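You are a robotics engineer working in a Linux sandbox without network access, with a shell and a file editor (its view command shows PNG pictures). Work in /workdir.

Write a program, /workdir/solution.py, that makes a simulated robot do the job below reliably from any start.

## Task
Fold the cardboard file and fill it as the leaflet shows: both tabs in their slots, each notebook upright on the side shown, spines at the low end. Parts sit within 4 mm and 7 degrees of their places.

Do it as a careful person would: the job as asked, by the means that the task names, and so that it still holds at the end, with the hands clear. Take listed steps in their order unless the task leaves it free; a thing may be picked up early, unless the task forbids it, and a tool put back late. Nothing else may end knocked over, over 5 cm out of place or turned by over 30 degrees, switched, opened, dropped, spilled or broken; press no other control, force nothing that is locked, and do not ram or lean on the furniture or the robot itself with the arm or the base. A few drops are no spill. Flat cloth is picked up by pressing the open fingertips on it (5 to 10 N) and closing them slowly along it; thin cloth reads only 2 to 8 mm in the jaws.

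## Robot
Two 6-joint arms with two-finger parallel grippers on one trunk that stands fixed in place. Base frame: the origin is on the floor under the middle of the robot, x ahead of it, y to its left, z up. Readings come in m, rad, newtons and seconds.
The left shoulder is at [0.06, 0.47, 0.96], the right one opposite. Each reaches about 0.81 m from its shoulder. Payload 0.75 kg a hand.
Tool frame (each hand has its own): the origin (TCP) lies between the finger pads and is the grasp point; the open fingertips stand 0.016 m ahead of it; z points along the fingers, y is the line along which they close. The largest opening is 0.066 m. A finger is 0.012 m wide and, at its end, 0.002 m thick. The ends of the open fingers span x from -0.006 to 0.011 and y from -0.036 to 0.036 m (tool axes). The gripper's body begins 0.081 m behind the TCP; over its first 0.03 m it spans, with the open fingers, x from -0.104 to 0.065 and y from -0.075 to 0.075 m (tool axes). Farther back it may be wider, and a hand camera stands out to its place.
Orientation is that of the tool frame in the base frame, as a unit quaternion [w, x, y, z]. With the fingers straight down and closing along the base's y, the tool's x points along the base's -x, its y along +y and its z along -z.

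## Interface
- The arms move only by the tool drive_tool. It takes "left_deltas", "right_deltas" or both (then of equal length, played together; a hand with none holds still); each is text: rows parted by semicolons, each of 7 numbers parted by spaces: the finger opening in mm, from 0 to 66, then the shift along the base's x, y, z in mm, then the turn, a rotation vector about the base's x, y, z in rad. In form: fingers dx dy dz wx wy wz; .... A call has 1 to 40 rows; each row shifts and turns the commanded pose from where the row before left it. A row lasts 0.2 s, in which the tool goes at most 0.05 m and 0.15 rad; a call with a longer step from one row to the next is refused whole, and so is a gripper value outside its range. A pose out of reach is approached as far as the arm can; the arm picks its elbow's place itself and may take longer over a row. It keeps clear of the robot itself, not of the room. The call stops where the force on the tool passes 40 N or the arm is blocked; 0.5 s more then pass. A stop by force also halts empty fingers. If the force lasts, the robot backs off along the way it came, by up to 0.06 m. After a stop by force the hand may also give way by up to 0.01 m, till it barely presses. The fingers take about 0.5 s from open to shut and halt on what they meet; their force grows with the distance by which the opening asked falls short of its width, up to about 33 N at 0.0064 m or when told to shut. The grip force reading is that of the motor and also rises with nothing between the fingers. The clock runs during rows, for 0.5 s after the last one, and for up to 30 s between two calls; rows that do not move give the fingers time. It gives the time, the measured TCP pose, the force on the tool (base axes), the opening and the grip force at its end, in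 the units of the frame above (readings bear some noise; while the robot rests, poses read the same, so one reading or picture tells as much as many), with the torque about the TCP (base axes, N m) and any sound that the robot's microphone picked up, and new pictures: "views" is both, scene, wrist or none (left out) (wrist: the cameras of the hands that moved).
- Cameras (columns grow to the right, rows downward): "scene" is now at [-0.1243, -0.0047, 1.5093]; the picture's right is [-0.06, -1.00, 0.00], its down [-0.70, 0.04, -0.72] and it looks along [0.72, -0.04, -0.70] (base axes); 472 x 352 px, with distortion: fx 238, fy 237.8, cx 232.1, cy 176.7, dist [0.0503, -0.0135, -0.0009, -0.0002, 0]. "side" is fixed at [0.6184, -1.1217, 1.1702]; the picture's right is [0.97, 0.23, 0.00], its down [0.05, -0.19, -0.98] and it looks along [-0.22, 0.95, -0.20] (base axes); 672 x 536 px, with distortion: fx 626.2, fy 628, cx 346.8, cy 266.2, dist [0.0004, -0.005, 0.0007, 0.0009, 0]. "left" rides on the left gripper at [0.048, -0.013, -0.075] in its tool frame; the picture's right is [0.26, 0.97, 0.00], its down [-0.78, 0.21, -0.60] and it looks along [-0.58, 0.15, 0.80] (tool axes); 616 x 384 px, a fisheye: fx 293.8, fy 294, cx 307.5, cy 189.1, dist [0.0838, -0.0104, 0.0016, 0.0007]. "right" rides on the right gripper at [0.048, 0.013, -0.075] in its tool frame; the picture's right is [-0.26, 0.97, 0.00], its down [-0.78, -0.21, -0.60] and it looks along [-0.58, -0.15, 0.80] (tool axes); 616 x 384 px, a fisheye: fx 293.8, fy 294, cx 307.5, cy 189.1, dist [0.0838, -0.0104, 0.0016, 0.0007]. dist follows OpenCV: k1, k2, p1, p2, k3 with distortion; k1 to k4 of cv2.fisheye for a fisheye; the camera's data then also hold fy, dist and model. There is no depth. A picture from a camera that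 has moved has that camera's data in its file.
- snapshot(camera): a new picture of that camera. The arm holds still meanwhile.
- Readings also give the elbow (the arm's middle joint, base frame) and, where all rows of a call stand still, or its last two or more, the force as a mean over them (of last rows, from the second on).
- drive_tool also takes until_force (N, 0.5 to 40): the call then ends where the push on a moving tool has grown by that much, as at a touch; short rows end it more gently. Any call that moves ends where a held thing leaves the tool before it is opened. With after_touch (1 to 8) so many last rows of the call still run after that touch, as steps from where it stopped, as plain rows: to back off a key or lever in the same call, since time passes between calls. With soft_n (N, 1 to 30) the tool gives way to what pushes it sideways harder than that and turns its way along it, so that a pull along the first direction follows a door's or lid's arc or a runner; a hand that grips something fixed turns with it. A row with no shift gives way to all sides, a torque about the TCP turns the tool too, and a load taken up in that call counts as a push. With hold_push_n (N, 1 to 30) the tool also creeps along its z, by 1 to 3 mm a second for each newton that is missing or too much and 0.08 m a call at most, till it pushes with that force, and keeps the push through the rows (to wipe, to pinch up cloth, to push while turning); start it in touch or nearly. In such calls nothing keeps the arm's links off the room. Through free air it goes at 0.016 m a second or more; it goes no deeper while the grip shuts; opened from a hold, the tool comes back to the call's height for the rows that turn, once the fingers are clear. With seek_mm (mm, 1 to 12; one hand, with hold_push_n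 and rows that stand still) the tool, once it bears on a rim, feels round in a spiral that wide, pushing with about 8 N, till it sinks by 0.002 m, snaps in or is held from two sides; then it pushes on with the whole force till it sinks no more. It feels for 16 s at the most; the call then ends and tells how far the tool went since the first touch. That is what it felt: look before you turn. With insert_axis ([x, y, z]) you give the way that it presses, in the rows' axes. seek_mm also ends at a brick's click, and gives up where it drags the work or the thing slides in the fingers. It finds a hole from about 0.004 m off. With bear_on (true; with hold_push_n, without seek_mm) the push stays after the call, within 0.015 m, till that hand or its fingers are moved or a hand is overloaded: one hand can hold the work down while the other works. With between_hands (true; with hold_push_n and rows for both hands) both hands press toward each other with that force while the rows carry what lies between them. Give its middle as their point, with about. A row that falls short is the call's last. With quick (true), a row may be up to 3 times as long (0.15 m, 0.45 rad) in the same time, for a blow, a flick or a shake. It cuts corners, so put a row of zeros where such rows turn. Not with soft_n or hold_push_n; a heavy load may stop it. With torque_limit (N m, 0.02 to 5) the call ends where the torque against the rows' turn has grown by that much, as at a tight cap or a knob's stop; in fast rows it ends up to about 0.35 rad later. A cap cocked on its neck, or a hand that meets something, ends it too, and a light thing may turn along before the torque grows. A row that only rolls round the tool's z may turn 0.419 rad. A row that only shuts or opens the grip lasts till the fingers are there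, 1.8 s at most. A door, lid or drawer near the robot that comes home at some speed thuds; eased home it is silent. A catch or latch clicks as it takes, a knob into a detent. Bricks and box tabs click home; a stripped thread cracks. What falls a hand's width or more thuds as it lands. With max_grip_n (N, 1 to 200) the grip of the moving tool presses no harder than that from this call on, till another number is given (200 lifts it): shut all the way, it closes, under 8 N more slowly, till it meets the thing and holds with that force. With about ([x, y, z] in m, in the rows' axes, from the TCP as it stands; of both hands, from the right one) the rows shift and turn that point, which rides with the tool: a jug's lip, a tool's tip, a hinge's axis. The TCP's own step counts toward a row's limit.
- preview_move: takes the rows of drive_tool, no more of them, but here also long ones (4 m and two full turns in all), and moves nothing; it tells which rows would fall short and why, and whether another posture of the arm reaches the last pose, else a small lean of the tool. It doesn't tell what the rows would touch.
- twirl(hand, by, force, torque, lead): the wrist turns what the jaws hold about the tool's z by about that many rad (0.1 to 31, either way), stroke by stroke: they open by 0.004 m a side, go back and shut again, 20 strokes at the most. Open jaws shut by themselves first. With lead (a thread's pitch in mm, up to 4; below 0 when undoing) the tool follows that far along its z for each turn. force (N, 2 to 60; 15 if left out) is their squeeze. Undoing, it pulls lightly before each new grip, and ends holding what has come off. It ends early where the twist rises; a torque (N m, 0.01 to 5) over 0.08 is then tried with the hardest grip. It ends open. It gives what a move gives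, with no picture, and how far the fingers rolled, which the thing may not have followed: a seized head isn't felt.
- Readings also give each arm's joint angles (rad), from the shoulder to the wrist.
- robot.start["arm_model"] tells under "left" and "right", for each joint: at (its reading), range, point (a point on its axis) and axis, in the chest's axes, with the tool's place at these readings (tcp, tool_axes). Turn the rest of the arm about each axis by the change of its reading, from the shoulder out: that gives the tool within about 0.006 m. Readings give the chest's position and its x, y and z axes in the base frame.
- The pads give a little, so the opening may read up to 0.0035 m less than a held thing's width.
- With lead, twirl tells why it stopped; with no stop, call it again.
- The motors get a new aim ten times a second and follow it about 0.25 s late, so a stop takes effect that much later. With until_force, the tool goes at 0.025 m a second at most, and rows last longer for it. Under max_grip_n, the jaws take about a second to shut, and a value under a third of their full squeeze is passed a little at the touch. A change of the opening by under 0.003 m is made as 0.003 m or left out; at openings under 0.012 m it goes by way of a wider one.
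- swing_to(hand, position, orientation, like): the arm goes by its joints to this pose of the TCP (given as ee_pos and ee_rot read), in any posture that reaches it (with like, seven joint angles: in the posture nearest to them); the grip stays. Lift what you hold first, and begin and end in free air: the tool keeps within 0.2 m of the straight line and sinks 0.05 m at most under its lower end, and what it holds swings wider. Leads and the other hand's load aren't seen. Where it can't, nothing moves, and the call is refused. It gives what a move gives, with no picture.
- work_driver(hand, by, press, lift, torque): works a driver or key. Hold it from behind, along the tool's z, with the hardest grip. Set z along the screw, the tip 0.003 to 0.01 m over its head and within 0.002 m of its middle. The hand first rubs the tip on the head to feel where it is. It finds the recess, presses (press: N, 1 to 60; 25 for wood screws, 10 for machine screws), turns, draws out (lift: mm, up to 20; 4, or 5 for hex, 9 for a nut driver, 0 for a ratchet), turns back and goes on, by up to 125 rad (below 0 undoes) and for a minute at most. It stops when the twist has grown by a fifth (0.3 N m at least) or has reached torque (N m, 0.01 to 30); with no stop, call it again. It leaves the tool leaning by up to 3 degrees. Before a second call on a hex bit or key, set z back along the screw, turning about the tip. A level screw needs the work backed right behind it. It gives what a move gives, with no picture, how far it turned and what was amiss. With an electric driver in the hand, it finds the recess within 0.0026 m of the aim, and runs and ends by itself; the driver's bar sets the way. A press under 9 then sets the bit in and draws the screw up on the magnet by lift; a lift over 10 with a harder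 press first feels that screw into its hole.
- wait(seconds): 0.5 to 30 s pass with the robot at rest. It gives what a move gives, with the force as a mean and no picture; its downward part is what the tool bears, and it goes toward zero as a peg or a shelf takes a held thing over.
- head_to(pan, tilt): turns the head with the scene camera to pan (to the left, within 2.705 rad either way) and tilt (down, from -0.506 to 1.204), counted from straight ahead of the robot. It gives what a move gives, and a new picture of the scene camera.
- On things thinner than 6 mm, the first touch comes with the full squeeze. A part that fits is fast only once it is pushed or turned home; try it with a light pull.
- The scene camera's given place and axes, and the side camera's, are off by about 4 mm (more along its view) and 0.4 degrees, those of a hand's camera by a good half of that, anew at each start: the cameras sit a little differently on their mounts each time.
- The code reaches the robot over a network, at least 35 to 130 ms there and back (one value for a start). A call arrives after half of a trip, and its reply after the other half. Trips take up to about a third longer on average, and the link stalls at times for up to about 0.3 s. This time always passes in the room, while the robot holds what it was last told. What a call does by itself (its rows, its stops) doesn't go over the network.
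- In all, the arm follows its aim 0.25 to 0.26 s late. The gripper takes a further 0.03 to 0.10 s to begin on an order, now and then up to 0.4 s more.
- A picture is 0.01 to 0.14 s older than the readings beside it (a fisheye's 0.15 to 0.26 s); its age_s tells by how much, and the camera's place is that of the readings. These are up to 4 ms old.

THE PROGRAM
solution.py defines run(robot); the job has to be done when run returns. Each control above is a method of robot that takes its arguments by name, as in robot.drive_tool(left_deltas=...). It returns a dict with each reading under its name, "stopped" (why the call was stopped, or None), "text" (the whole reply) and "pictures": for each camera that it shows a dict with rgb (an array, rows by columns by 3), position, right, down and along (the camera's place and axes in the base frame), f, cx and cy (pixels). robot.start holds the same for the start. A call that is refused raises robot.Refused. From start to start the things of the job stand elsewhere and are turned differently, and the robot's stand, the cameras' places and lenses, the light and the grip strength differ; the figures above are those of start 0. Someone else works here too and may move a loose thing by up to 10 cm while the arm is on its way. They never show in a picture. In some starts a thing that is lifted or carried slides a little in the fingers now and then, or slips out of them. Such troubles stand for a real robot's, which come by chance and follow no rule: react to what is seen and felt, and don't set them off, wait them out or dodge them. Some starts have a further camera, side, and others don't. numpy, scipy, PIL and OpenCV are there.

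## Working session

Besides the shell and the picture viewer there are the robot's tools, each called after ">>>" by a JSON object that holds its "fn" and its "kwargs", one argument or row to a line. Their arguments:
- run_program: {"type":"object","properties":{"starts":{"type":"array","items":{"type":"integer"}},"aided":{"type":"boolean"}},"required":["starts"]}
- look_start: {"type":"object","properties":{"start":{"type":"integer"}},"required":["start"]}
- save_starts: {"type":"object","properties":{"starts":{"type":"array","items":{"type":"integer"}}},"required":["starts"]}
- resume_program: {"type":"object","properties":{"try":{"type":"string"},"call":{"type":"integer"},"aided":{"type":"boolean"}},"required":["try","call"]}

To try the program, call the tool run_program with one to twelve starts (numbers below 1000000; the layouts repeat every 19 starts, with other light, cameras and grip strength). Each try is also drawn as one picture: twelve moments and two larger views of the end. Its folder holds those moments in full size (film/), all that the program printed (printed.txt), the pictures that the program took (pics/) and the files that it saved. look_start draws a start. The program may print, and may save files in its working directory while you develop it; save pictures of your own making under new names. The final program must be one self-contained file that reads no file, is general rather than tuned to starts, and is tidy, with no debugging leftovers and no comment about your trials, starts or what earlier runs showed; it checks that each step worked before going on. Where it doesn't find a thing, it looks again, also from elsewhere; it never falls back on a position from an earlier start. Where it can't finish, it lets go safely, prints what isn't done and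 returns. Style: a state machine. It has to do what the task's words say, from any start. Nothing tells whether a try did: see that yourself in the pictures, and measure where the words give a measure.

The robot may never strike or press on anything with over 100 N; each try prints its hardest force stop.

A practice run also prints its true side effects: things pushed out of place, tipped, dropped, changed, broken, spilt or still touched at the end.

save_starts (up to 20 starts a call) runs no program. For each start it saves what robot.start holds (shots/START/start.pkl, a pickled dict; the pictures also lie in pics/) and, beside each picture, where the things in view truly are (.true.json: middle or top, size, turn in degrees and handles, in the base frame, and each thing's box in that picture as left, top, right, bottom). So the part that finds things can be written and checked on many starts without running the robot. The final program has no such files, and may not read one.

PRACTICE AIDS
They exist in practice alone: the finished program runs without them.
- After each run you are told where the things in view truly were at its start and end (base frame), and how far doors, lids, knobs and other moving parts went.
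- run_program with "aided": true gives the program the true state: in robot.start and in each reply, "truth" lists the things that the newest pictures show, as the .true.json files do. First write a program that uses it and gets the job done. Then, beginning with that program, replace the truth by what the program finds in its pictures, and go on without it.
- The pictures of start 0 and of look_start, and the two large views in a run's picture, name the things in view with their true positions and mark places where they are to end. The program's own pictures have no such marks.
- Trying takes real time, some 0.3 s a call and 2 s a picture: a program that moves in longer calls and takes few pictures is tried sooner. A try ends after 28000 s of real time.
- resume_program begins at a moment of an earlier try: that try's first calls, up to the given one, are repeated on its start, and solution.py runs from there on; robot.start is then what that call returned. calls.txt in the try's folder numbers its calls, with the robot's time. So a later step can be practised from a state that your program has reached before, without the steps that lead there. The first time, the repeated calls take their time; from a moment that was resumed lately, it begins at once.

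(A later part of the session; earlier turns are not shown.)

```bash
cd /workdir && cat src/45_fit.py src/40_view.py dev/wrapper.py dev/end.py dev/sm.sh
```

```text
# -------------------------------------------------------- finding the file

def support(views, state):
    """For each panel, how many of its edge points the pictures should show, and how many of them they do."""
    counts = np.zeros((2, len(PANELS)))
    for view in views:
        edge = view.trace(contour, state)
        peaks = view.find_edges(edge, 2.5)[1]
        weights = np.where(edge.outer, 1, 0.5) * np.isfinite(peaks)
        counts += [np.bincount(edge.panel, w, len(PANELS)) for w in (weights, weights * np.clip(np.nan_to_num(peaks) / 0.5, 0, 1))]
    return counts


def borne_out(views, state):
    shown, found = support(views, state).sum(1)
    return found / max(shown, 70 * len(views))


def likely_states(views, state, reach, turn):
    """The state with the file moved to the two different spots where its outline fits best."""
    spots = match_outline(views, partial(contour, state), state[:3], reach, turn)
    return [np.r_[spot, state[3:]] for spot in (spots[0], *spots[spot_distance(spots, spots[0]) > 20][:1])]


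def bent(state, name, angle):
    """The state with one crease at an angle; the two at the top of a wall count as one."""
    if name[0] != 'top':
        return altered(state, {name: angle})
    top = min(0.9 * angle, 85)
    return altered(state, {name: top, ('inner', name[1]): angle - top})


def unlikely(state, e):
    """A wall that is not latched does not stay doubled."""
    return bool(strip_angles(state, e)[1:].sum() > 168 and not latched(state, e))


def search_crease(views, state, name, likely):
    """Turn one crease to where the pictures bear its panels out best, with a liking for some angles."""
    panel, hanging = PANELS[name], MOVED_BY[:, SLOT[name] - 3]
    own = hanging if name[0] == 'top' else np.arange(len(PANELS)) == NUMBER[name]
    fine, angles, merits = np.arange(-10, 10, 4 if name[0] == 'ear' else 1), [], []
    for angle in range(5, 90 if name[0] != 'top' else 180 if state[SLOT[panel.parent]] > 70 else 160, 20):
        trial, merit = bent(state, name, angle), np.zeros((len(fine), len(PANELS)))
        parent = panel_frames(trial)[NUMBER[panel.parent]]
        turns = parent @ hinge(panel.point, panel.axis, fine) @ inverse(parent)
        for view in views:
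            edge = view.trace(contour, trial)
            for part, frames in ((edge.only(hanging[edge.panel]), turns), (edge.only(~hanging[edge.panel]), HERE)):
                merit += view.evidence(part, frames, 3) @ np.eye(len(PANELS))[part.panel]
        angles.extend(angle + fine)
        merits.extend(merit[:, own | ~hanging].sum(1) + np.maximum(merit[:, hanging & ~own].sum(1), 0))
    strange = np.minimum(abs(np.subtract.outer(angles, likely)).min(1) / 20, 4 if name[0] == 'ear' else 2)
    return angles[np.argmax(merits - 6 * strange)]


def refine(views, state, spread, reaches=(6, 4, 3, 3)):
    """Draw the outline onto the edges in the pictures. Gives the state and how doubtful each figure of it stays."""
    start = state
    for reach in reaches:
        slopes, misses = [], []
        for view in views:
            edge = view.trace(contour, state)
            miss, peaks = view.find_edges(edge, reach, edge.foot[:, None])
            weights = np.where(peaks > 0.25, np.where(edge.outer, 1, 0.6), 0)
            slopes.append(state_slopes(state, edge) * (weights / view.pixel_size(edge.points))[:, None])
            misses.append(miss * weights)
        slopes = np.vstack(slopes) / 2
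        state = state + robust_step(slopes, np.concatenate(misses) / 2, spread, max(0.5, reach / 6), state - start)
    return state, np.sqrt(np.diag(np.linalg.inv(slopes.T @ slopes + np.diag(spread ** -2.0))))


LOOSE, RIGID = np.array([6, 6, 3] + [6] * 12), np.array([6, 6, 3] + [0.001] * 12)


def locked(state):
    """The state as latched walls allow it, and how free each of its figures is."""
    spread, squared = LOOSE.copy(), max(state[SLOT['side', s]] for s in (FIRST, SECOND)) > 80
    for e in (LOW, TALL):
        if latched(state, e):
            outer, ears = 90 if squared else 86, [('ear', s, e) for s in (FIRST, SECOND)]
            angles = {('outer', e): outer, ('top', e): 89, ('inner', e): 90, **dict.fromkeys(ears, outer - 0.5)}
            state, spread = altered(state, angles), altered(spread, dict.fromkeys(angles, 0.2 if squared else 1))
    if latched(state, LOW) and latched(state, TALL):
        upright = {('side', s): 90.5 for s in (FIRST, SECOND) if state[SLOT['side', s]] > 88}
        state, spread = altered(state, upright), altered(spread, dict.fromkeys(upright, 0.2))
    return state, spread


def fit_file(views, guesses, reach, turn):
    """The state that the pictures show, how doubtful its figures are, and the share of its outline that they bear out."""
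    def crease(state, name):
        return state[SLOT[name]] + (state[SLOT['inner', name[1]]] if name[0] == 'top' else 0)

    def merit(state):
        shown, found = support(views, state).sum(1)
        strange = sum(min(min(abs(crease(state, name) - crease(guess, name)) for guess in guesses) / 20, 3) for name in creases)
        return found - 0.7 * shown - 2 * strange - 15 * (unlikely(state, LOW) + unlikely(state, TALL))

    fast = [e for e in (LOW, TALL) if all(latched(guess, e) for guess in guesses)]
    creases = [name for name in SLOT if name[0] == 'side' or (name[0] != 'inner' and name[-1] not in fast)]
    starts = [refine(views, start, LOOSE)[0] for guess in guesses for start in likely_states(views, guess, reach, turn)]
    state = max(starts, key=merit)
    for name in creases:
        likely = [crease(guess, name) for guess in guesses]
        shown, found = support(views, state)[:, MOVED_BY[:, SLOT[name] - 3]].sum(1)
        if np.ptp(likely) > 4 or found < 0.85 * shown or (name[0] == 'top' and unlikely(state, name[1])):
            angle = search_crease(views, state, name, likely)
            if abs(angle - crease(state, name)) > 3:
                state = max(state, refine(views, bent(state, name, angle), LOOSE, (4, 3))[0], key=merit)
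    state, spread = locked(state)
    starts = state, likely_states(views, state, 8, 3)[0], np.r_[guesses[0][:3], state[3:]]
    fits = [refine(views, start, spread, (4, 3, 2)) for start in starts]
    state, doubt = max(fits, key=lambda fit: merit(fit[0]) - 2 * len(views) * min(spot_distance(fit[0][:3], guesses[0][:3]), 6))
    return state, doubt, borne_out(views, state)

# ---------------------------------------------------------------- pictures

OPEN_FINGERS = [np.array([(0, 108), (224, 88), (230, 130), (128, 384), (0, 384)]),
                np.array([(376, 165), (396, 136), (505, 208), (616, 242), (616, 384), (406, 384)])]


def camera_place(picture):
    axes = np.array([picture['right'], picture['down'], picture['along']]).T
    return pose(axes, 1000 * np.array(picture['position']))


def free_of_fingers(side):
    mask = np.ones((384, 616), np.uint8)
    cv2.fillPoly(mask, OPEN_FINGERS, 0)
    return mask if side == 'left' else mask[:, ::-1]


class View:
    """A picture as maps of brightness and colour, with the place of its camera."""

    def __init__(self, picture, place, usable=None):
        self.lens, self.place, self.rgb = picture, place, picture['rgb']
        red, green, blue = np.moveaxis(np.log(self.rgb.astype(np.float32) + 10), 2, 0)
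        self.light, self.blue = gaussian_filter((red + green + blue) / 3, 0.6), gaussian_filter(blue, 0.6)
        self.redness, self.yellowness = gaussian_filter(red - green, 0.8), gaussian_filter(green - blue, 0.8)
        self.warmth = 0.7 * self.redness + self.yellowness
        self.usable = np.ones(self.light.shape, np.uint8) if usable is None else usable
        self.card, self.boxes = np.ones_like(self.light), []

    def balance(self, middle):
        """Take the table round some point for grey. What is a little warmer, or too bright to tell, may be card."""
        pixels = self.project(np.insert(middle + grid(*[np.arange(-300, 301, 10)] * 2), 2, TABLE, 1))
        pixels = pixels[self.shows(pixels) & (abs(self.read(self.redness, pixels)) < 0.25)]
        if len(pixels) > 20:
            grey = pixels[np.argsort(self.read(self.warmth, pixels))[len(pixels) // 4:len(pixels) * 9 // 20]]
            for image in (self.redness, self.yellowness, self.warmth):
                image -= np.median(self.read(image, grey))
            self.card = np.clip((self.warmth - 0.02) / 0.05, self.rgb.max(2) > 247, 1) * (self.redness < 0.33)
            self.warmth = np.minimum(self.warmth, 0.33)
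        return self

    def but(self, **changes):
        other = copy(self)
        vars(other).update(changes)
        return other

    def seeing(self, image):
        """The same view for an outline inside which some map is higher than outside."""
        return self.but(light=np.zeros_like(image), warmth=image / 1.5, card=np.ones_like(image))

    def sees(self, points):
        """Whether points are hidden by none of this view's boxes."""
        seen = np.ones(len(points), bool)
        for frame, half in self.boxes:
            start, end = carry(inverse(frame), points), carry(inverse(frame), self.eye)
            t = (np.array([3 - half, half - 3])[:, None] - start) / (end - start + 1e-9)
            seen &= np.maximum(t.min(0).max(1), 0) > np.minimum(t.max(0).min(1), 1)
        return seen

    def trace(self, outline, *what):
        """An outline as it is from here, less what is hidden of it."""
        edge = outline(*what, self.eye)
        return edge.only(self.sees(edge.points))

    @property
    def eye(self):
        return self.place[:3, 3]

    def project(self, points):
        return self.pixels((points - self.eye) @ self.place[:3, :3])

    def pixels(self, q):
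        k, ahead = self.lens['dist'], np.maximum(q[..., 2], 1e-3)
        if self.lens['model'] == 'fisheye':
            r = np.maximum(np.hypot(q[..., 0], q[..., 1]), 1e-9)
            t = np.minimum(np.arctan2(r, q[..., 2]), 1.5)
            scale = t * np.polyval([k[3], k[2], k[1], k[0], 1], t * t) / r
            x, y = q[..., 0] * scale, q[..., 1] * scale
        else:
            a, b = np.clip(q[..., 0] / ahead, -2, 2), np.clip(q[..., 1] / ahead, -2, 2)
            r2 = a * a + b * b
            scale = np.polyval([k[4], k[1], k[0], 1], np.minimum(r2, 3))
            x = a * scale + 2 * k[2] * a * b + k[3] * (r2 + 2 * a * a)
            y = b * scale + k[2] * (r2 + 2 * b * b) + 2 * k[3] * a * b
        return np.stack([self.lens['f'] * x + self.lens['cx'], self.lens['fy'] * y + self.lens['cy']], -1)

    def shows(self, pixels):
        return self.read(self.usable, pixels, 0) > 0

    @staticmethod
    def read(image, pixels, order=1):
        return map_coordinates(image, [pixels[..., 1], pixels[..., 0]], order=order)

    def pixel_size(self, points):
        return np.linalg.norm(points - self.eye, axis=-1) / self.lens['f']

    def profiles(self, edge, offsets):
        """The pixels on lines across the edge, at offsets of about so many pixels."""
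        middle = self.project(edge.points)
        step = self.project(edge.points + edge.across * self.pixel_size(edge.points)[:, None]) - middle
        return middle[:, None] + offsets[..., None] * step[:, None]

    @staticmethod
    def strength(light, warmth, outer):
        """How much drops in light and warmth look like an edge of the card, from 0 to 1."""
        drop = np.where(outer, np.maximum(light + 1.5 * warmth, 0.5 * abs(light) + np.minimum(warmth, 0)), abs(light))
        return np.tanh(np.maximum(drop, 0) / 0.25)

    def evidence(self, edge, frames, width):
        """For each frame that may carry an outline, what speaks for each of its points within a width."""
        inside, outside = (self.project(carry(frames, edge.points + k * width * edge.across)) for k in (-1, 1))
        light, warmth = (self.read(image, inside) - self.read(image, outside) for image in (self.light, self.warmth))
        merit = (self.strength(light, warmth, edge.outer) + 0.2) * self.read(self.card, inside, 0) - 0.6
        return merit * np.where(edge.outer, 1, 0.5) * self.shows(inside) * self.shows(outside)

    def find_edges(self, edge, reach, by_colour=False):
        """How many pixels farther out the picture has each edge point, and how strongly (nan if out of sight)."""
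        offsets = np.arange(-reach - 1.25, reach + 1.26, 0.25)
        pixels = self.profiles(edge, offsets)
        rims = self.profiles(edge, offsets + (edge.rim / self.pixel_size(edge.points))[:, None])
        lines = self.read(self.light, pixels) * np.logical_not(by_colour), self.read(self.warmth, rims)
        strength = self.strength(*[line[:, :-10] - line[:, 10:] for line in lines], edge.outer[:, None])
        strength *= 0.2 + 0.8 * self.read(self.card, self.profiles(edge, offsets[5:-5] - 2.5), 0)
        best = (strength * (1 - 0.15 * (offsets[5:-5] / reach) ** 2)).argmax(1)
        peak = strength[np.arange(len(best)), best] * (best > 0) * (best < strength.shape[1] - 1)
        return offsets[5:-5][best], np.where(self.shows(pixels).all(1), peak, np.nan)

    def slopes(self, edge, frame):
        """How many pixels each edge point moves for a twist about a frame."""
        axes = frame[:3, :3]
        return np.hstack([edge.across @ axes, turning(edge, axes.T, frame[:3, 3])]) / self.pixel_size(edge.points)[:, None]


def straight_edges(lines, frame, eye, spacing):
    """The contour of some lines in a frame; each is given by its ends and a direction that leads out."""
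    points, across = [], []
    for a, b, out in lines:
        a, b = carry(frame, [a, b])
        normal = np.cross(b - a, unit((a + b) / 2 - eye))
        n, normal = max(3, int(np.linalg.norm(normal) / spacing)), unit(normal)
        points.extend(a + (np.arange(n)[:, None] + 1) / (n + 1) * (b - a))
        across.extend([normal * np.sign(normal @ frame[:3, :3] @ out)] * n)
    none = np.zeros(len(points), int)
    return Contour(np.array(points), np.array(across), none, none, none == 0, none == 1)


def search_spots(merit, middle, reach, turn):
    """Spots round a middle one, the best first; their merit is asked for in ever finer steps."""
    steps = (16, 8, 4, 2) if reach > 50 else (8, 4, 2)
    offsets, turns = np.arange(-reach, reach + 1, steps[0]), np.arange(-turn, turn + 1, steps[0] * 3 / 8)
    spots = middle + grid(offsets, offsets, turns)
    for step in steps:
        if step < steps[0]:
            spots = (spots[:200, None] + step / 2 * grid((-1, 1), (-1, 1), (-3 / 8, 3 / 8))).reshape(-1, 3)
        merits = [merit(some, step) for some in np.array_split(spots, 1 + len(spots) // 3000)]
        spots = spots[np.argsort(-np.concatenate(merits))]
    return spots


def match_outline(views, outline, spot, reach, turn):
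    """Where an outline fits, the best first; it is given for its thing at one spot, as a function of the eye."""
    def merit(spots, step):
        frames = on_table(spots) @ inverse(on_table(spot))
        return sum(view.evidence(edge.only(np.flatnonzero(edge.outer)[::sparse * step // 8 + 1]), frames,
                                 0.75 * step + 1.5).sum(1) for view, edge in zip(views, edges))

    edges = [view.trace(outline) for view in views]
    sparse = max(len(edge.points) for edge in edges) // 120
    return search_spots(merit, spot, reach, turn)


def robust_step(slopes, misses, spread, scale, away=0):
    """The change that best explains the misses, of figures that are so far away from what was expected."""
    step = np.zeros(len(spread))
    for _ in range(6):
        weighted = slopes.T / (1 + ((misses - slopes @ step) / scale) ** 2)
        step = np.linalg.solve(weighted @ slopes + np.diag(spread ** -2.0), weighted @ misses - away / spread ** 2)
    return step


def snap(views, outline, frame, spread, reaches=(8, 6, 4, 3, 3)):
    """Draw a rigid outline onto the edges in the pictures, by a twist about a frame.

    Gives where that takes the frame, the slopes of the points that then fit, and their share of those in sight.
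    """
    change = np.zeros(6)
    for reach in reaches:
        found = []
        for view in views:
            view = view.but(place=frame @ inverse(frame @ twist(change)) @ view.place)
            edge = view.trace(outline)
            found.append((view.slopes(edge, frame), *view.find_edges(edge, reach)))
        slopes, misses, peaks = map(np.concatenate, zip(*found))
        change += robust_step(slopes[peaks > 0.25], misses[peaks > 0.25], spread, max(0.5, reach / 6), change)
    good = (peaks > 0.25) & (abs(misses) < 1.3)
    return frame @ twist(change), slopes[good], good.sum() / max(np.isfinite(peaks).sum(), 30)


def freedom(mm, degrees):
    return np.r_[np.broadcast_to(mm, 3), np.radians(np.broadcast_to(degrees, 3))]

import sys
sys.path.insert(0,'/workdir/dev')
from spy import *
def run(robot):
    launch(robot,Logged,MOST_TROUBLES=8)
"""judge an end state from the pasted truth: file x y yaw, orange x y yaw, green x y yaw (m, deg)"""
import sys,numpy as np
for a in sys.argv[1:]:
    v=np.array(a.split(','),float).reshape(3,3); c,s=np.cos(np.radians(v[0,2])),np.sin(np.radians(v[0,2]))
    print([(round(float(1000*((b-v[0])[:2]@(c,s))),1),round(float(1000*((b-v[0])[:2]@(-s,c))-y),1),float((b[2]-v[0,2]+180)%360-180)) for b,y in ((v[1],-14.5),(v[2],14))])
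for r in "$@"; do for d in runs/${r}*; do echo "== $d"; grep -E "REHOLD|DROPPED|thud|RECOVER|STOP|SHORT|MOVED|REFUSED|slip|TILT|^   (orange|green)|orange:|green:|END|Error" $d/out.txt | sed -E 's/ F [0-9?\/-]+ S [0-9?\/-]+ L [0-9?\/-]+ T [0-9?\/-]+//; s/ +/ /g; s/ seen [-0-9.,]+//; s/np.int64//; s/ tilt 0.0//; s/ true//' | cut -c1-170; done; done
```

```bash
cd /workdir && cat dev/spy.py; tail -120 runs/106_start413/calls.txt | cut -c1-170; ls runs/106_start413/pics | tail -50
```

```text
"""Development harness: logs, marks for resuming, and the true state."""
import sys,pickle,glob,os,time,traceback,json
sys.path.insert(0,'/workdir/dev')
import sol
from sol import *
np.set_printoptions(precision=1,suppress=True,linewidth=200)
AB={'fs':('side',-1),'ss':('side',1),'fsle':('ear',-1,-1),'fste':('ear',-1,1),'ssle':('ear',1,-1),'sste':('ear',1,1),'tow':('outer',1),'twt':('top',1),'tiw':('inner',1),'low':('outer',-1),'lwt':('top',-1),'liw':('inner',-1)}
PIV={k:PANELS[n].point for k,n in AB.items()}; PIV.update(fste=(94,-92.8,1.5),sste=(94,92.8,1.5),fsle=(-94,-61.2,1.5),ssle=(-94,61.2,1.5))
def short(name): return ''.join(w[0] for w in name.replace('cardboard file','').split()) if name.startswith('cardboard file') else None
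W=np.eye(4); PLATFORM=TRUNK["platform"]
def true_file(th,old):
    st=np.zeros(15) if old is None else old.copy(); t={short(n):x for n,x in th.items() if short(n) is not None}
    for k,n in AB.items():
        if k in t: st[SLOT[n]]=t[k]['now']
    A=[];B=[];U=[];V=[]
    for k,x in t.items():
        if k=='': A.append((0,0,1.5)); B.append(x['centre'])
        elif k in AB: M=panel_frame(AB[k],st); U.append(M[:3,:3]@PANELS[AB[k]].axis); V.append(x['axis']); A.append(carry(M,PIV[k])); B.append(x['pivot'])
    if len(A)<2: return st,99,list(AB)
    A=np.array(A); B=1000*np.array(B); a0,b0=A.mean(0),B.mean(0)
    R=Rotation.align_vectors(np.vstack([B-b0,100*np.array(V)]),np.vstack([A-a0,100*np.array(U)]))[0].as_matrix()
    st[:3]=spot_of(W@pose(R,b0-R@a0)); return st,np.degrees(np.arccos(min(1,R[2,2]))),[k for k in AB if k not in t]
def text(st,stale=()):
    a=lambda *ks:'/'.join('%.0f%s'%(st[SLOT[AB[k]]]+0.,'?'*(k in stale)) for k in ks).replace('-0','0')
    return '@%.0f,%.0f,%.0f F %s S %s L %s T %s'%(*st[:3],a('fs','fsle','fste'),a('ss','ssle','sste'),a('low','lwt','liw'),a('tow','twt','tiw'))
class Spy:
    def __init__(s,robot):
        s.r=robot; s.start=robot.start; s.Refused=robot.Refused; s.out=open('out.txt','w',buffering=1); s.truth={t['name']:t for t in robot.start.get('truth',[])}; s.fresh={}; s.notes=[]; s.time=0
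    def pr(s,*a): print(*a,file=s.out)
    def __getattr__(s,name):
        def call(**kw):
            try: r=getattr(s.r,name)(**kw)
            except s.Refused as e: s.notes.append('REFUSED %s %s'%(name,str(e)[:90])); raise
            s.time=r.get('time_s',s.time)
            if name in('snapshot','head_to') or kw.get('views'): t={t['name']:t for t in r.get('truth',[])}; s.truth.update(t); s.fresh.update(t)
            for l in r['text'].split('\n'):
                if l.startswith('heard'): s.notes.append(l[7:])
                elif 'left the tool' in l: s.notes.append('slip')
                elif l.startswith('stopped'):
                    s.notes.append('STOP '+l.split(':')[1].split('(')[0].strip()[:50])
                    if name=='swing_to': s.notes.append(l+str(np.round(kw['like'],2).tolist())+str(r[kw['hand']+'_joint angles'])+str(r[kw['hand']+'_ft_force']))
                elif 'short' in l and not l.startswith('stops so') and name=='drive_tool': s.notes.append('SHORT '+l[:100])
            return r
        return call
def pack(v): return dict(lens={k:x for k,x in v.lens.items() if k!='rgb'},png=cv2.imencode('.png',v.rgb)[1],place=v.place)
def unpack(d,side='left'): return View({**d['lens'],'rgb':cv2.imdecode(d['png'],1)},d['place'],free_of_fingers(side) if side else None)
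KEPT=[0]
def keep(kind,**d):
    with open('data%s.pkl'%(KEPT[0]//25 or ''),'ab') as f: pickle.dump((kind,d),f)
    KEPT[0]+=1
def records(run):
    for i in range(20):
        p=run+'/data%s.pkl'%(i or '')
        if not os.path.exists(p): return
        with open(p,'rb') as f:
            while True:
                try: yield pickle.load(f)
                except EOFError: break
START=int(os.getcwd().split('start')[-1]) if 'start' in os.getcwd() else None
def true_book(truth,b):
    t=truth[b.name+' notebook']; return W@on_table((*1000*np.array(t['centre'][:2]),t['yaw']))@shift(z=1000*t['centre'][2]-b.size[2]/2-TABLE),t['tilt']
def ints(v): return ','.join('%.0f'%(x+0.) for x in v).replace('-0','0')
def tenths(v): return ','.join('%.1f'%x for x in v)
_call=Arm.call; JOB=[None]; SHOOT=[]
def traced(arm,control,**kw):
    _call(arm,control,**kw); j=JOB[0]
    if j is not None and j.state is not None:
        r=arm.reply; d=dict(n=arm.robot.r._n,side=arm.side,control=control,doing=j.doing,state=j.state,target=arm.target,tip=arm.tip,goal=arm.goal,joints=arm.joints,opening=arm.opening,width=arm.width,force=arm.read('ft_force'),grip=arm.read('grasp_force'),push=arm.push,stopped=r['stopped'],rows=kw.get(arm.side+'_deltas','').count(';')+1,bias=arm.bias,errors=arm.reach.errors,fn=[f.name for f in traceback.extract_stack(limit=6)[:-1] if f.name not in('drive','play','perform')][-2:])
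        if control!='swing_to' and any(j.doing.startswith(x) for x in SHOOT) and arm.tip[2,3]<TABLE+130:
            p=arm.robot.r.snapshot(camera=arm.side); d['view']=pack(View(p['pictures'][arm.side],arm.camera(arm.joints))); d['true']=true_file({t['name']:t for t in p.get('truth',[])},j.true)
        with open('trace.pkl','ab') as f: pickle.dump(d,f)
Arm.call=traced
class SpyEyes(Eyes):
    def scene(s,*head):
        v=super().scene(*head)
        if head: keep('scene',view=pack(v),head=head,truth=list(s.robot.truth.values()))
        return v
    def look_from(s,arm,places):
        views=Eyes.look_from(arm,places); s.views+=views; return views
    def find_file(s,arm,guesses,creases,boxes=(),earlier=()):
        s.views=[]; j=s.job; s.robot.fresh={}; st=None; t0=time.process_time()
        try: st=super().find_file(arm,guesses,creases,boxes,earlier); return st
        finally:
            doing=j.doing; j.note_truth(st,len(s.views),bool(boxes))
            keep('file',views=[pack(v) for v in s.views],side=arm.side,before=j.state,expected=j.expected,guesses=guesses,creases=creases,boxes=s.in_the_way(arm,boxes),true=j.true,found=st,doing=doing,truth=dict(s.robot.truth))
    def find_book(s,arm,book,frame,fit=fit_book):
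        s.views=[]; r=s.robot; r.fresh={}; F=None; j=s.job; boxes=s.room.hiding(book)+arm.partner.boxes(arm.partner.target)
        try: F,V=super().find_book(arm,book,frame,fit); return F,V
        finally:
            keep('book',views=[pack(v) for v in s.views],side=arm.side,book=book.name,frame=frame,held=fit is not fit_book,tip=arm.partner.target,read=arm.partner.tip,boxes=boxes,found=F,state=j.state,truth=dict(r.truth),arm=arm.partner.boxes(arm.partner.target),filed={n:s.room.things[n] for n in j.filed})
            if book.name+' notebook' in r.fresh:
                T,tilt=true_book(r.fresh,book); m=shift(z=book.size[2]/2); j.true=true_file(r.truth,j.true)[0]; P=inverse(on_table(j.true[:3])@book.place)@T
                txt='   %s %s%d true%s tilt %.1f'%(book.name,'held' if fit is not fit_book else arm.side[0],len(s.views),' @'+tenths(P[:3,3])+' yaw %.1f'%spot_of(P)[2] if abs(P[:2,3]).max()<250 and arm.side=='left' else '',tilt)
                if F is not None: txt+=' err '+tenths((inverse(T@m)@F@m)[:3,3])+' yaw %.1f seen %s'%(spot_of(inverse(T)@F)[2],tenths(np.degrees(untwist(inverse(on_table(spot_of(F)))@F)[3:5])))
            else: txt='   %s unseen'%book.name
            r.pr(txt,'FAILED'*(F is None),' '.join(r.notes)); r.notes.clear()
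    def still_there(s,view,outline,frame):
        ok=Eyes.still_there(view,outline,frame); j=s.job; what=outline.args
        keep('hover',view=pack(view),side=j.working.side,what=what if outline.func is contour else (what[0].name,what[1]),boxes=view.boxes,state=j.state,true=true_file(s.robot.truth,j.true)[0],truth=dict(s.robot.truth),doing=j.doing,ok=ok)
        if not ok: s.robot.notes.append('MOVED?')
        return ok
class Logged(Job):
    true=None; doing='begin'; stop_at=None; force={}
    def __init__(s,robot):
        super().__init__(robot); s.eyes=SpyEyes(robot,s.room); s.eyes.job=s; s.eyes.views=[]
    def calibrate(s):
        if s.robot.truth:
            W[:]=HERE; W[:]=on_table(s.state[:3])@inverse(on_table(true_file(s.robot.truth,None)[0][:3])); keep('W',W=W.copy())
        return super().calibrate()
    def choose_way(s,step):
        s.doing=step.name; w=super().choose_way(step)
        if step.name in s.force: order=s.force[step.name]; n=len(step.moves(s.state)); w=w//n*n+order[(s.tries[step.name]-1)%len(order)]
        s.doing='%s:%s(%.2f)'%(step.name.replace('the ',''),w if isinstance(step,Fold) else '%s,%s,%d'%s.planner.ways_to_load(step)[w],s.planner.ease(step,s.state,s.state[None,:3])[w,0]); return w
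    def slide(s,arm,script):
        s.doing='slide %s %s'%(arm.side[0],ints(spot_of(on_table(s.state[:3])@script.carried[-1]))); return super().slide(arm,script)
    def hold(s,arm,script):
        if arm.opening<30 and 'latch' in s.doing: s.robot.notes.append('REHOLD w%.0f'%arm.width)
        return super().hold(arm,script)
    def adjust(s,book):
        s.doing='adjust '+book.name; return super().adjust(book)
    def unload(s,book):
        s.doing='unload '+book.name; s.robot.notes.append('UNLOAD STOP'); return super().unload(book)
    fake=(); faked=0
    def in_place(s,book,within):
        if START in s.fake and book is BOOKS[0] and (len(s.filed)==2 and s.faked==0 or s.faked==1 and within==3.2 and len(s.filed)==1): s.faked+=1; return False
        return super().in_place(book,within)
    def decide(s):
        nxt=super().decide()
        if s.stop_at and s.stop_at(s,nxt): return None
        return nxt
    def recover(s,trouble): s.robot.notes.append('RECOVER(%s)'%str(trouble)[:60]); return super().recover(trouble)
    def note_truth(s,st=None,n=0,brief=False):
        r=s.robot; t=''
        if r.truth:
            s.true,tilt,stale=true_file(r.fresh,s.true); t=text(s.true,stale)+(' TILT %.0f'%tilt if tilt>1.5 else '')
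            if st is None: t+=' LOST'
            else:
                d=st-s.true; d[:3]=spot_way(s.true[:3],st[:3].copy()); bad=['%s%+.0f'%(k,d[SLOT[x]]) for k,x in AB.items() if abs(d[SLOT[x]])>(4 if x[0] in('side','outer') else 9) and k not in stale]
                t+=' e%.0f'%np.hypot(*d[:2])*int(np.hypot(*d[:2])>2.5)+' yaw%+.0f'%d[2]*int(abs(d[2])>1.5)+(' !'+','.join(bad) if bad else '')+' v%d'%n*(n>2)
            if st is not None and (brief or s.filed):
                e='(file err %s%s)'%(tenths(spot_of(inverse(on_table(s.true[:3]))@on_table(st[:3]))),' v%d'%n*(n>2)); t+=' '+e
                if brief: r.notes.append(e); return
        elif st is not None: t=text(st)
        r.pr('%4d %-28s %s %s'%(r.r._n,s.doing,t,' '.join(r.notes))); r.notes.clear(); s.doing='(look)'
def launch(robot,cls,**attrs):
    spy=Spy(robot); t=time.time(); pickle.dump(dict(spy.start),open('start.pkl','wb')); job=JOB[0]=cls(spy)
    for k,v in attrs.items(): setattr(cls,k,staticmethod(v) if callable(v) else v)
    try: job.run(job.survey)
    except Exception: spy.pr(traceback.format_exc()[-900:])
    spy.pr('END',job.doing,' '.join(spy.notes),'sim %.0f real %.0f cpu %.0f'%(spy.time,time.time()-t,time.process_time()))
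DROP={}
_bring=Load.bring
def bring(s,*frames,step=16):
    for f in frames:
        h=DROP.get(s.book.name)
        if h and f[2,3]>TABLE+10+h:
            del DROP[s.book.name]; a=s.frame; s.reach(blend(a,f,(TABLE+10+h-a[2,3])/(f[2,3]-a[2,3])),step); s.arm.grip(44); s.arm.grip(0); s.arm.robot.notes.append('DROPPED')
        _bring(s,f,step=step)
Load.bring=bring
770 1451.9 s swing_to
771 1453.9 s swing_to
772 1454.7 s drive_tool
773 1456.5 s swing_to
774 1457.3 s drive_tool
775 1463.3 s swing_to
776 1464.5 s swing_to
777 1465.3 s drive_tool
778 1466.3 s drive_tool
779 1469.7 s drive_tool
780 1470.7 s drive_tool
781 1471.7 s drive_tool
782 1474.5 s drive_tool
783 1475.2 s drive_tool
784 1478.2 s drive_tool
785 1479.7 s drive_tool
786 1481.3 s drive_tool
787 1482.7 s drive_tool
788 1484.1 s drive_tool
789 1485.5 s drive_tool
790 1486.9 s drive_tool
791 1488.3 s drive_tool
792 1490.7 s swing_to
793 1491.5 s drive_tool
794 1493.6 s swing_to
795 1494.4 s drive_tool
796 1499.4 s swing_to
797 1500.2 s drive_tool
798 1502.2 s swing_to
799 1504.0 s swing_to
800 1504.8 s drive_tool
801 1507.8 s drive_tool
802 1510.0 s drive_tool
803 1511.0 s drive_tool
804 1514.0 s swing_to
805 1515.7 s swing_to
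806 1516.5 s drive_tool
807 1518.9 s swing_to
808 1520.0 s swing_to
809 1520.8 s drive_tool
810 1524.8 s swing_to
811 1525.6 s drive_tool
812 1527.8 s swing_to
813 1530.2 s swing_to
814 1530.9 s drive_tool
815 1533.5 s drive_tool
816 1534.7 s drive_tool
817 1535.9 s drive_tool
818 1537.1 s drive_tool
819 1538.3 s drive_tool
820 1539.5 s drive_tool
821 1540.6 s drive_tool
822 1541.8 s drive_tool
823 1543.0 s drive_tool
824 1544.2 s drive_tool
825 1545.4 s drive_tool
826 1546.5 s drive_tool
827 1547.7 s drive_tool
828 1548.7 s drive_tool
829 1549.7 s drive_tool
830 1550.5 s drive_tool
831 1551.3 s drive_tool
832 1552.3 s drive_tool
833 1555.9 s swing_to
834 1558.3 s swing_to
835 1559.1 s drive_tool
836 1561.7 s swing_to
837 1564.0 s swing_to
838 1564.8 s drive_tool
839 1568.8 s swing_to
840 1569.6 s drive_tool
841 1572.0 s swing_to
842 1573.6 s swing_to
843 1574.3 s drive_tool
844 1577.2 s drive_tool
845 1579.0 s drive_tool
846 1579.8 s drive_tool
847 1580.6 s drive_tool
848 1581.7 s drive_tool
849 1582.6 s drive_tool
850 1583.5 s drive_tool
851 1584.3 s drive_tool
852 1585.3 s drive_tool
853 1587.3 s swing_to
854 1588.1 s drive_tool
855 1590.0 s swing_to
856 1592.4 s swing_to
857 1593.2 s drive_tool
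858 1597.1 s swing_to
859 1597.9 s drive_tool
860 1600.2 s swing_to
861 1602.4 s swing_to
862 1603.2 s drive_tool
863 1607.8 s swing_to
864 1609.0 s drive_tool
865 1611.4 s drive_tool
866 1612.4 s drive_tool
867 1613.5 s swing_to
868 1615.5 s swing_to
869 1618.0 s swing_to
870 1618.8 s drive_tool
871 1620.7 s swing_to
872 1621.8 s swing_to
873 1622.6 s drive_tool
874 1625.3 s swing_to
875 1627.1 s swing_to
876 1628.3 s swing_to
877 1629.1 s drive_tool
878 1630.3 s swing_to
879 1631.1 s drive_tool
880 1633.1 s swing_to
881 1633.9 s drive_tool
882 1634.9 s swing_to
883 1637.3 s swing_to
884 1638.4 s swing_to
885 1639.2 s drive_tool
886 1639.9 s snapshot
887 1641.2 s drive_tool
888 1642.5 s swing_to
889 1644.9 s swing_to
817_right.json
817_right.png
820_right.json
820_right.png
836_left.json
836_left.png
838_left.json
838_left.png
840_left.json
840_left.png
843_left.json
843_left.png
849_left.json
849_left.png
852_left.json
852_left.png
855_left.json
855_left.png
858_left.json
858_left.png
879_left.json
879_left.png
882_left.json
882_left.png
884_left.json
884_left.png
887_left.json
887_left.png
898_left.json
898_left.png
901_left.json
901_left.png
903_left.json
903_left.png
906_left.json
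906_left.png
915_left.json
915_left.png
918_left.json
918_left.png
922_left.json
922_left.png
924_left.json
924_left.png
926_left.json
926_left.png
930_left.json
930_left.png
931_scene.json
931_scene.png
```

```bash
cd /workdir && cat src/68_survey.py | sed -n 1,160p; cat src/57_cal.py; ls runs | tr '\n' ' ' | tail -c 1500
```

```text
# ---------------------------------------- finding notebooks and surroundings

def colour_of(book, view):
    return np.clip(4 * np.minimum(view.redness / book.tint[0], view.yellowness / book.tint[1]) - 3.5, 0, 1)


def book_patches(book):
    """Coloured patches of a notebook in the rack: their middles, and normals as long as their areas."""
    x, y, z = book.size * (0.5, 0.5, 1)
    faces = [(grid([-x], (-y / 2, y / 2), np.arange(8, 100, 17)), -17 * y * X)]
    faces += [(grid(np.linspace(-x, x, 13)[1::2], [s * y], np.linspace(64, z, 9)[1::2]), s * x * (z - 64) / 12 * Y) for s in (-1, 1)]
    middles = np.vstack([points for points, _ in faces])
    return carry(book.slot, middles), np.vstack([np.broadcast_to(normal, points.shape) for points, normal in faces])


def book_outline(book, frame, eye):
    """The edges of the cover against the pages, the elastic and what lies behind, and of the elastic on the pages."""
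    x, y, z = book.size * (0.5, 0.5, 1)
    frame = frame @ shift(0.5)
    seen_from = carry(inverse(frame), eye)
    s, pages, elastic = np.sign(seen_from[1]), y - 2, ((x - 27.3, X), (x - 20.1, -X))
    sight = unit((seen_from[0] + x, seen_from[1], 0))
    round_spine = s * np.array([-sight[1], sight[0], 0])
    spine = np.array([4 - x, np.copysign(y - 4, round_spine[1]), 0]) + 4 * round_spine
    borders = ((7 - x, x - 27), (x - 20, x - 1))
    lines = [(spine, spine + z * Z, round_spine), *[((a, s * pages, z), (b, s * pages, z), Z - s * Y) for a, b in borders]]
    if seen_from[2] > z + 40:
        lines += [((a, -s * pages, z - 2), (b, -s * pages, z - 2), s * Y) for a, b in borders]
        lines += [((at, -pages, z - 0.5), (at, pages, z - 0.5), -out) for at, out in (*elastic, (7 - x, -X))]
    aslant = (abs(seen_from[1]) - y) / np.linalg.norm(seen_from - z / 2 * Z)
    if aslant > 0.12:
        fore = np.array([x - 1, s * (pages if seen_from[0] > x else y), 0])
        lines += [(fore, fore + z * Z, X - s * Y), ((-x, s * y, 0), (x, s * y, 0), -Z)]
    if aslant > 0.25:
        lines += [((at, s * y, 0), (at, s * y, z), out) for at, out in elastic]
    return straight_edges(lines, frame, eye, 3.5)


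def book_view(view, book, boxes):
    """A view in which the notebook's cover stands out, also where the sun bleaches it."""
    cover = view.rgb @ np.float32(book.mix) / 255
    cover += np.maximum(view.rgb.max(2) / 255 - 0.7, 0) * np.clip(6 * cover + 0.3, 0, 1)
    return view.seeing(gaussian_filter(cover, 0.6)).but(boxes=boxes)


def sight_rack(books, view, spot, reach, turn):
    """Where the rack stands, by the notebooks in it; and how much of their colour bears out that spot and the one given."""
    def merit(spots, _=None):
        frames, total = on_table(spots), 0
        for (middles, normals), own in zip(map(book_patches, books), colours):
            points = carry(frames, middles)
            areas = np.maximum((carry(pose(frames[:, :3, :3]), normals) * unit(view.eye - points)).sum(-1), 0)
            own, any_colour = (view.read(image, view.project(points)) for image in (own, sum(colours)))
            total += (areas * (own - 0.3 * (1 - any_colour))).sum(1)
        return total / 1000

    def outline(eye):
        return Contour(*map(np.concatenate, zip(*[book_outline(book, rough @ book.slot, eye) for book in books])))

    colours = [colour_of(book, view) for book in books]
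    rough = on_table(search_spots(merit, spot, reach, turn)[0])
    boxes = [standing(rough, RACK), *[standing(rough @ book.slot, book.size) for book in books]]
    best = match_outline([view.seeing(-0.4 * view.blue).but(boxes=boxes)], outline, spot_of(rough), 24, 12)[0]
    return best, *merit(np.array([best, spot]))


def fit_book(views, book, frame):
    """The frame of a notebook that stands near the one given: upright, unless it is clearly seen to stand otherwise."""
    def fit(stance, spread):
        matched = match_outline(views, partial(book_outline, book, on_table(spot) @ stance), spot, 32, 12)[0]
        return [snap(views, partial(book_outline, book, start), start @ middle, spread) for start in on_table([spot, matched]) @ stance]

    spot, middle = spot_of(frame), shift(z=book.size[2] / 2)
    upright, _, share = max(fit(shift(z=frame[2, 3] - TABLE), freedom((6, 6, 0.3), (0.1, 0.1, 4))), key=lambda fit: len(fit[1]))
    if share < 0.75:
        stances = [shift(z=10), *[hinge((np.sign(pitch) * book.size[0] / 2, 0, 0), Y, pitch) for pitch in (0, -4, 4, -9, 9)]]
        askew, _, better = max((one for stance in stances for one in fit(stance, freedom(6, 4))), key=lambda fit: len(fit[1]))
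        if better > max(share + 0.2, 0.55):
            return askew @ inverse(middle)
    return upright @ inverse(middle)


def fit_held_book(views, book, frame):
    """The same for a notebook that may have sunk in the fingers, or turned in them."""
    grip = shift(z=book.size[2] - book.depth)
    slips = pose(origin=grid(np.arange(-20, 21, 4), np.arange(-4, 5, 4), np.arange(-28, 9, 4)))
    slips = (frame @ grip @ slips[:, None] @ hinge((0, 0, 0), Y, np.arange(-20, 21, 2))).reshape(-1, 4, 4) @ inverse(frame @ grip)
    merit = sum(view.evidence(view.trace(book_outline, book, frame).only(slice(None, None, 2)), slips, 3.5).sum(1) for view in views)
    frame = slips[merit.argmax()] @ frame
    return snap(views, partial(book_outline, book, frame), frame @ grip, freedom((6, 3, 4), (0.5, 4, 0.7)))[0] @ inverse(grip)


def book_shown(views, book, frame):
    """The share of a notebook's outline that is there, and how firmly that places it along and across."""
    _, slopes, share = snap(views, partial(book_outline, book, frame), frame, freedom(0.01, 0.01), (3,))
    return share, (slopes[:, :2] ** 2).sum(0).min()


def find_blank(views):
    """The state of the flat blank."""
    flat = np.r_[450, 150, np.zeros(13)]
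    spot = match_outline(views[:1], partial(contour, flat), flat[:3], 400, 180)[0]
    spot = refine(views, np.r_[spot, flat[3:]], RIGID, (3, 2))[0][:3]
    if borne_out(views, np.r_[spot, flat[3:]]) < 0.7:
        raise Trouble('the flat blank is not in sight')
    return np.r_[spot, flat[3:]]


def sight_leaflet(views, spot, reach, turn):
    """Where the middle of the leaflet's lower edge is, and the share of its outline that the pictures bear out."""
    def outline(spot, eye):
        corners = np.array([(-1, 0, -1), (1, 0, -1), (1, 0, 1), (-1, 0, 1)]) * LEAFLET_HALF
        lines = [(a, b, a + b) for a, b in zip(corners, np.roll(corners, 1, 0))]
        return straight_edges(lines, on_table(spot) @ LEAFLET, eye, 8)

    views = [view.seeing(2 * view.light - 1.5 * view.warmth) for view in views]
    spot = match_outline(views, partial(outline, spot), spot, reach, turn)[0]
    frame, _, share = snap(views, partial(outline, spot), on_table(spot), freedom((15, 15, 0.1), (0.1, 0.1, 4)), (3, 2))
    return spot_of(frame), share


def best_rectangle(points, worth, frame):
    """The most worth that a rectangle can take in which is square to a frame and open to its y; and a box over it."""
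    x, y = carry(inverse(frame), points)[:, :2].T
    widths, depths = np.arange(-900, 901, 10), np.arange(-300, 701, 10)
    sums = np.pad(np.histogram2d(-y, x, (depths, widths), weights=worth)[0], (1, 0)).cumsum(0).cumsum(1)
    gains = np.triu(sums[:, None] - sums[:, :, None])
    near, a, b = np.unravel_index(gains.argmax(), gains.shape)
    middle = shift((widths[a] + widths[b]) / 2, (400 - depths[near]) / 2)
    return gains.max(), (frame @ middle, np.array([widths[b] - widths[a], 400 + depths[near], 2000]) / 2)


def map_table(room, views, state):
    """Note where the grey table is, and put a box round each cloth or bin that lies on it."""
    xs, ys = np.arange(100, 1000, 5), np.arange(-600, 800, 5)
    points = np.insert(grid(xs, ys), 2, TABLE, 1)
    blank = card_distance(state, points).min(1)
    grey, seen, cold = blank < 10, False, False
    for view in views:
        pixels = view.project(points)
        shown = view.shows(pixels) & view.but(boxes=room.without('mast').things.values()).sees(points)
        light, redness, yellowness = (view.read(image, pixels) for image in (view.light, view.redness, view.yellowness))
        dark = np.median(light[blank < 1]) - 1.1
        grey |= shown & (abs(redness) < 0.07) & (abs(yellowness) < 0.1) & (light > dark)
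        cold |= view.shows(pixels) & (redness < -0.2) & (yellowness < 0.12)
        seen |= shown
    worth = np.where(grey, 1, np.where(seen, -3, -0.05)) * (carry(inverse(on_table(room.leaflet)), points)[:, 1] < 0)
    fits = [best_rectangle(points, worth, on_table(room.leaflet + (0, 0, turn))) for turn in range(-20, 21)]
    room.table = max(fits, key=lambda fit: fit[0])[1]
    cold &= box_distance(points, *room.table) < 20
    parts, count = label(binary_opening(cold.reshape(len(xs), len(ys)), iterations=4))
    for i in range(count):
        middle, size, angle = cv2.minAreaRect(np.float32(points[parts.ravel() == i + 1, :2]))
        room.things['clutter', i] = on_table((*middle, angle)), np.r_[np.array(size) / 2 + 60, 60]

# ------------------------------------------- choosing views, and calibration

# The outline of an open finger as the hand's camera sees it, in the tool frame.
FINGER = np.array([(11.32, 45.51, -4), (8.36, 33.11, 16), (-1.85, 33.03, 16), (-10.19, 35.26, -8)])


def viewpoints(arm, room, things, distances, chance, count, steep=0.72):
    """Joint angles from which the hand's camera looks down on some points, the hand well clear of them."""
    n = 6000
    axes = (rotation(chance.uniform(-0.9, 0.9, (n, 3)) * (1, 1, 0)) @ rotation(np.pi * Y)
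            @ rotation(chance.uniform(-np.pi, np.pi, (n, 1)) * Z))
    rays = axes @ arm.mount[:3, :3] @ unit((0, -0.2, 1))
    tips = pose(axes, things.mean(0) - rays * chance.uniform(*distances, (n, 1)) - axes @ arm.mount[:3, 3]) @ TIP
    tips = tips[(rays[:, 2] < -steep) & (arm.reach.gaps(tips, room)[1] > 90)]
    balls = carry(tips, np.vstack([GRIPPER[:, :3], np.zeros(3)]))
    tips = tips[np.linalg.norm(balls[:, :, None] - things, axis=-1).min((1, 2)) > 90]
    tips = tips[arm.reach.link_gaps(tips, things) > 130]
    margins = arm.reach.margins(tips[:, None], room)[0]
    joints = arm.reach.joints(tips)[margins.argmax(0), np.arange(len(tips))]
    joints = joints[margins.max(0) > 0.3][:3 * count]
    if room.reserved:
        joints = joints[[arm.gaps([PARKED, there])[0].min() > 35 for there in joints]]
    return joints[:count]


def most_telling(candidates, slopes, count, start, had=(), effort=1.5):
    """A short tour of the candidates whose measurements add most to those had; slopes are per usual error."""
    if not len(candidates):
        raise Trouble('there is no place to look from')
    told = np.array([each_one.T @ each_one for each_one in map(slopes, [*candidates, *had])])
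    told, known = told[:len(candidates)], np.eye(told.shape[-1]) + told[len(candidates):].sum(0)
    chosen, tour = [], [start]
    for _ in range(min(count, len(candidates))):
        far = abs(candidates[:, None] - [start, *candidates[chosen]]).max(-1).min(1)
        gain = np.linalg.slogdet(known + told)[1] - effort * far
        gain[chosen] = -np.inf
        chosen.append(gain.argmax())
        known = known + told[chosen[-1]]
    while chosen:
        tour.append(candidates[chosen.pop(abs(candidates[chosen] - tour[-1]).max(1).argmin())])
    return tour[1:]


def finger_outline(eye):
    lines = [(a, b, a - corners.mean(0)) for corners in (FINGER, FINGER * (1, -1, 1)) for a, b in zip(corners, corners[1:])]
    return straight_edges(lines, HERE, eye, 2.5)


def place_camera(view, outline, moved, spread):
    """Where a camera is, by a known outline that seems about so moved; and the weights of that. None if it fails."""
    place = inverse(moved) @ view.place
    seems, slopes, share = snap([view.but(place=place)], outline, place, spread, (14, 10, 7, 5, 4, 3, 3))
    if share < 0.6:
        return None
    doubt = np.linalg.inv(slopes.T @ slopes / 3 + 1e-9 * np.eye(6)) + np.diag(freedom(0.3, 0.06)) ** 2
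    return place @ inverse(seems) @ place, np.linalg.cholesky(np.linalg.inv(doubt)).T


def error_slopes(place_with, errors):
    """How a camera twists for the usual amount of each of the arm's errors."""
    back_here = inverse(place_with(errors))
    return 100 * np.array([untwist(back_here @ place_with(errors + step)) for step in np.diag(Reach.SPREAD / 100)]).T


def fit_errors(sights):
    """The arm's errors from sights (place as a function of them, place seen, weights), and each sight's misfit."""
    usual = np.zeros(len(Reach.SPREAD))
    for _ in range(4):
        errors = usual * Reach.SPREAD
        slopes = np.vstack([weights @ error_slopes(place_with, errors) for place_with, _, weights in sights])
        misses = np.array([weights @ untwist(inverse(place_with(errors)) @ seen) for place_with, seen, weights in sights])
        usual += np.linalg.solve(slopes.T @ slopes + np.eye(len(usual)), slopes.T @ misses.ravel() - usual)
    return usual * Reach.SPREAD, np.linalg.norm(misses, axis=1)


def calibrate(arm, room, state, chance, count, distances):
    """Find an arm's errors by looking at the flat blank from many sides, and at its own fingers."""
    def slopes(joints):
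        view = arm.lens.but(place=arm.camera(joints))
        edge = blank(view.eye)
        shown = view.shows(view.project(edge.points))
        per_error = error_slopes(partial(arm.camera, joints), arm.reach.errors)
        return view.slopes(edge, view.place)[shown] @ per_error * max(0, shown.mean() - 0.35)

    def sight(view, joints):
        view = view.but(place=arm.camera(joints))
        moved = on_table(match_outline([view], blank, state[:3], 48, 9)[0]) @ inverse(middle)
        return partial(arm.camera, joints), place_camera(view, blank, moved, freedom(30, 5))

    arm.reach, blank, middle = Reach(arm.side), partial(contour, state), on_table(state[:3])
    candidates = viewpoints(arm, room, carry(middle, shape_of(state)), distances, chance, 150)
    shots = []
    for joints in most_telling(candidates, slopes, count, arm.goal, effort=0):
        arm.travel(joints)
        shots.append((arm.look().balance(state[:2]), arm.joints))
    own = arm.lens.seeing(-np.mean([view.light for view, _ in shots], 0)).but(usable=np.ones_like(arm.lens.usable))
    shifts = pose(origin=grid(*[np.arange(-8, 9)] * 3))
    moved = shifts[own.evidence(finger_outline(own.eye), shifts, 1).sum(1).argmax()]
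    fingers = lambda errors: arm.mount @ twist(errors[12:]), place_camera(own, finger_outline, moved, freedom(6, 0.1))
    for _ in range(2):
        sights = [(place_with, *seen) for place_with, seen in (fingers, *[sight(*shot) for shot in shots]) if seen]
        while sights:
            errors, misfits = fit_errors(sights)
            if misfits.max() < 5:
                arm.reach = Reach(arm.side, errors)
                break
            del sights[misfits.argmax()]
    if len(sights) < max(5, count - 2):
        raise Trouble(f'the views of the {arm.side} hand do not agree')
art17 075_start2 075_start6 076_start17 077_start13 077_start17 077_start2 077_start6 078_start13 078_start17 078_start2 078_start4 079_start13 079_start17 079_start2 079_start4 080_start13 080_start17 080_start2 080_start4 081_start17 081_start2 081_start4 081_start8 082_start118 082_start121 082_start124 082_start132 083_start213 083_start214 083_start217 083_start224 084_start217 085_start217 086_start213 086_start214 087_start0 088_start228 088_start230 088_start232 088_start241 089_start228 089_start230 090_start228 091_start213 091_start243 091_start244 091_start247 092_start213 092_start244 092_start247 092_start250 093_start0 094_start244 094_start247 094_start248 094_start256 095_start211 095_start233 095_start234 095_start235 096_start236 096_start238 096_start239 096_start240 097_start257 097_start260 097_start261 097_start263 097_start264 097_start267 098_start255 098_start262 098_start265 098_start282 099_start274 099_start279 099_start281 099_start301 100_start285 100_start288 100_start292 100_start294 101_start289 101_start298 101_start299 101_start305 102_start306 102_start309 102_start310 102_start315 103_start240 103_start257 103_start279 103_start309 104_start244 104_start261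 104_start265 104_start309 105_start307 105_start308 105_start311 105_start314 105_start316 105_start320 105_start321 105_start323 106_start405 106_start406 106_start407 106_start408 106_start409 106_start410 106_start411 106_start412 106_start413 106_start414 106_start415 106_start416 
```

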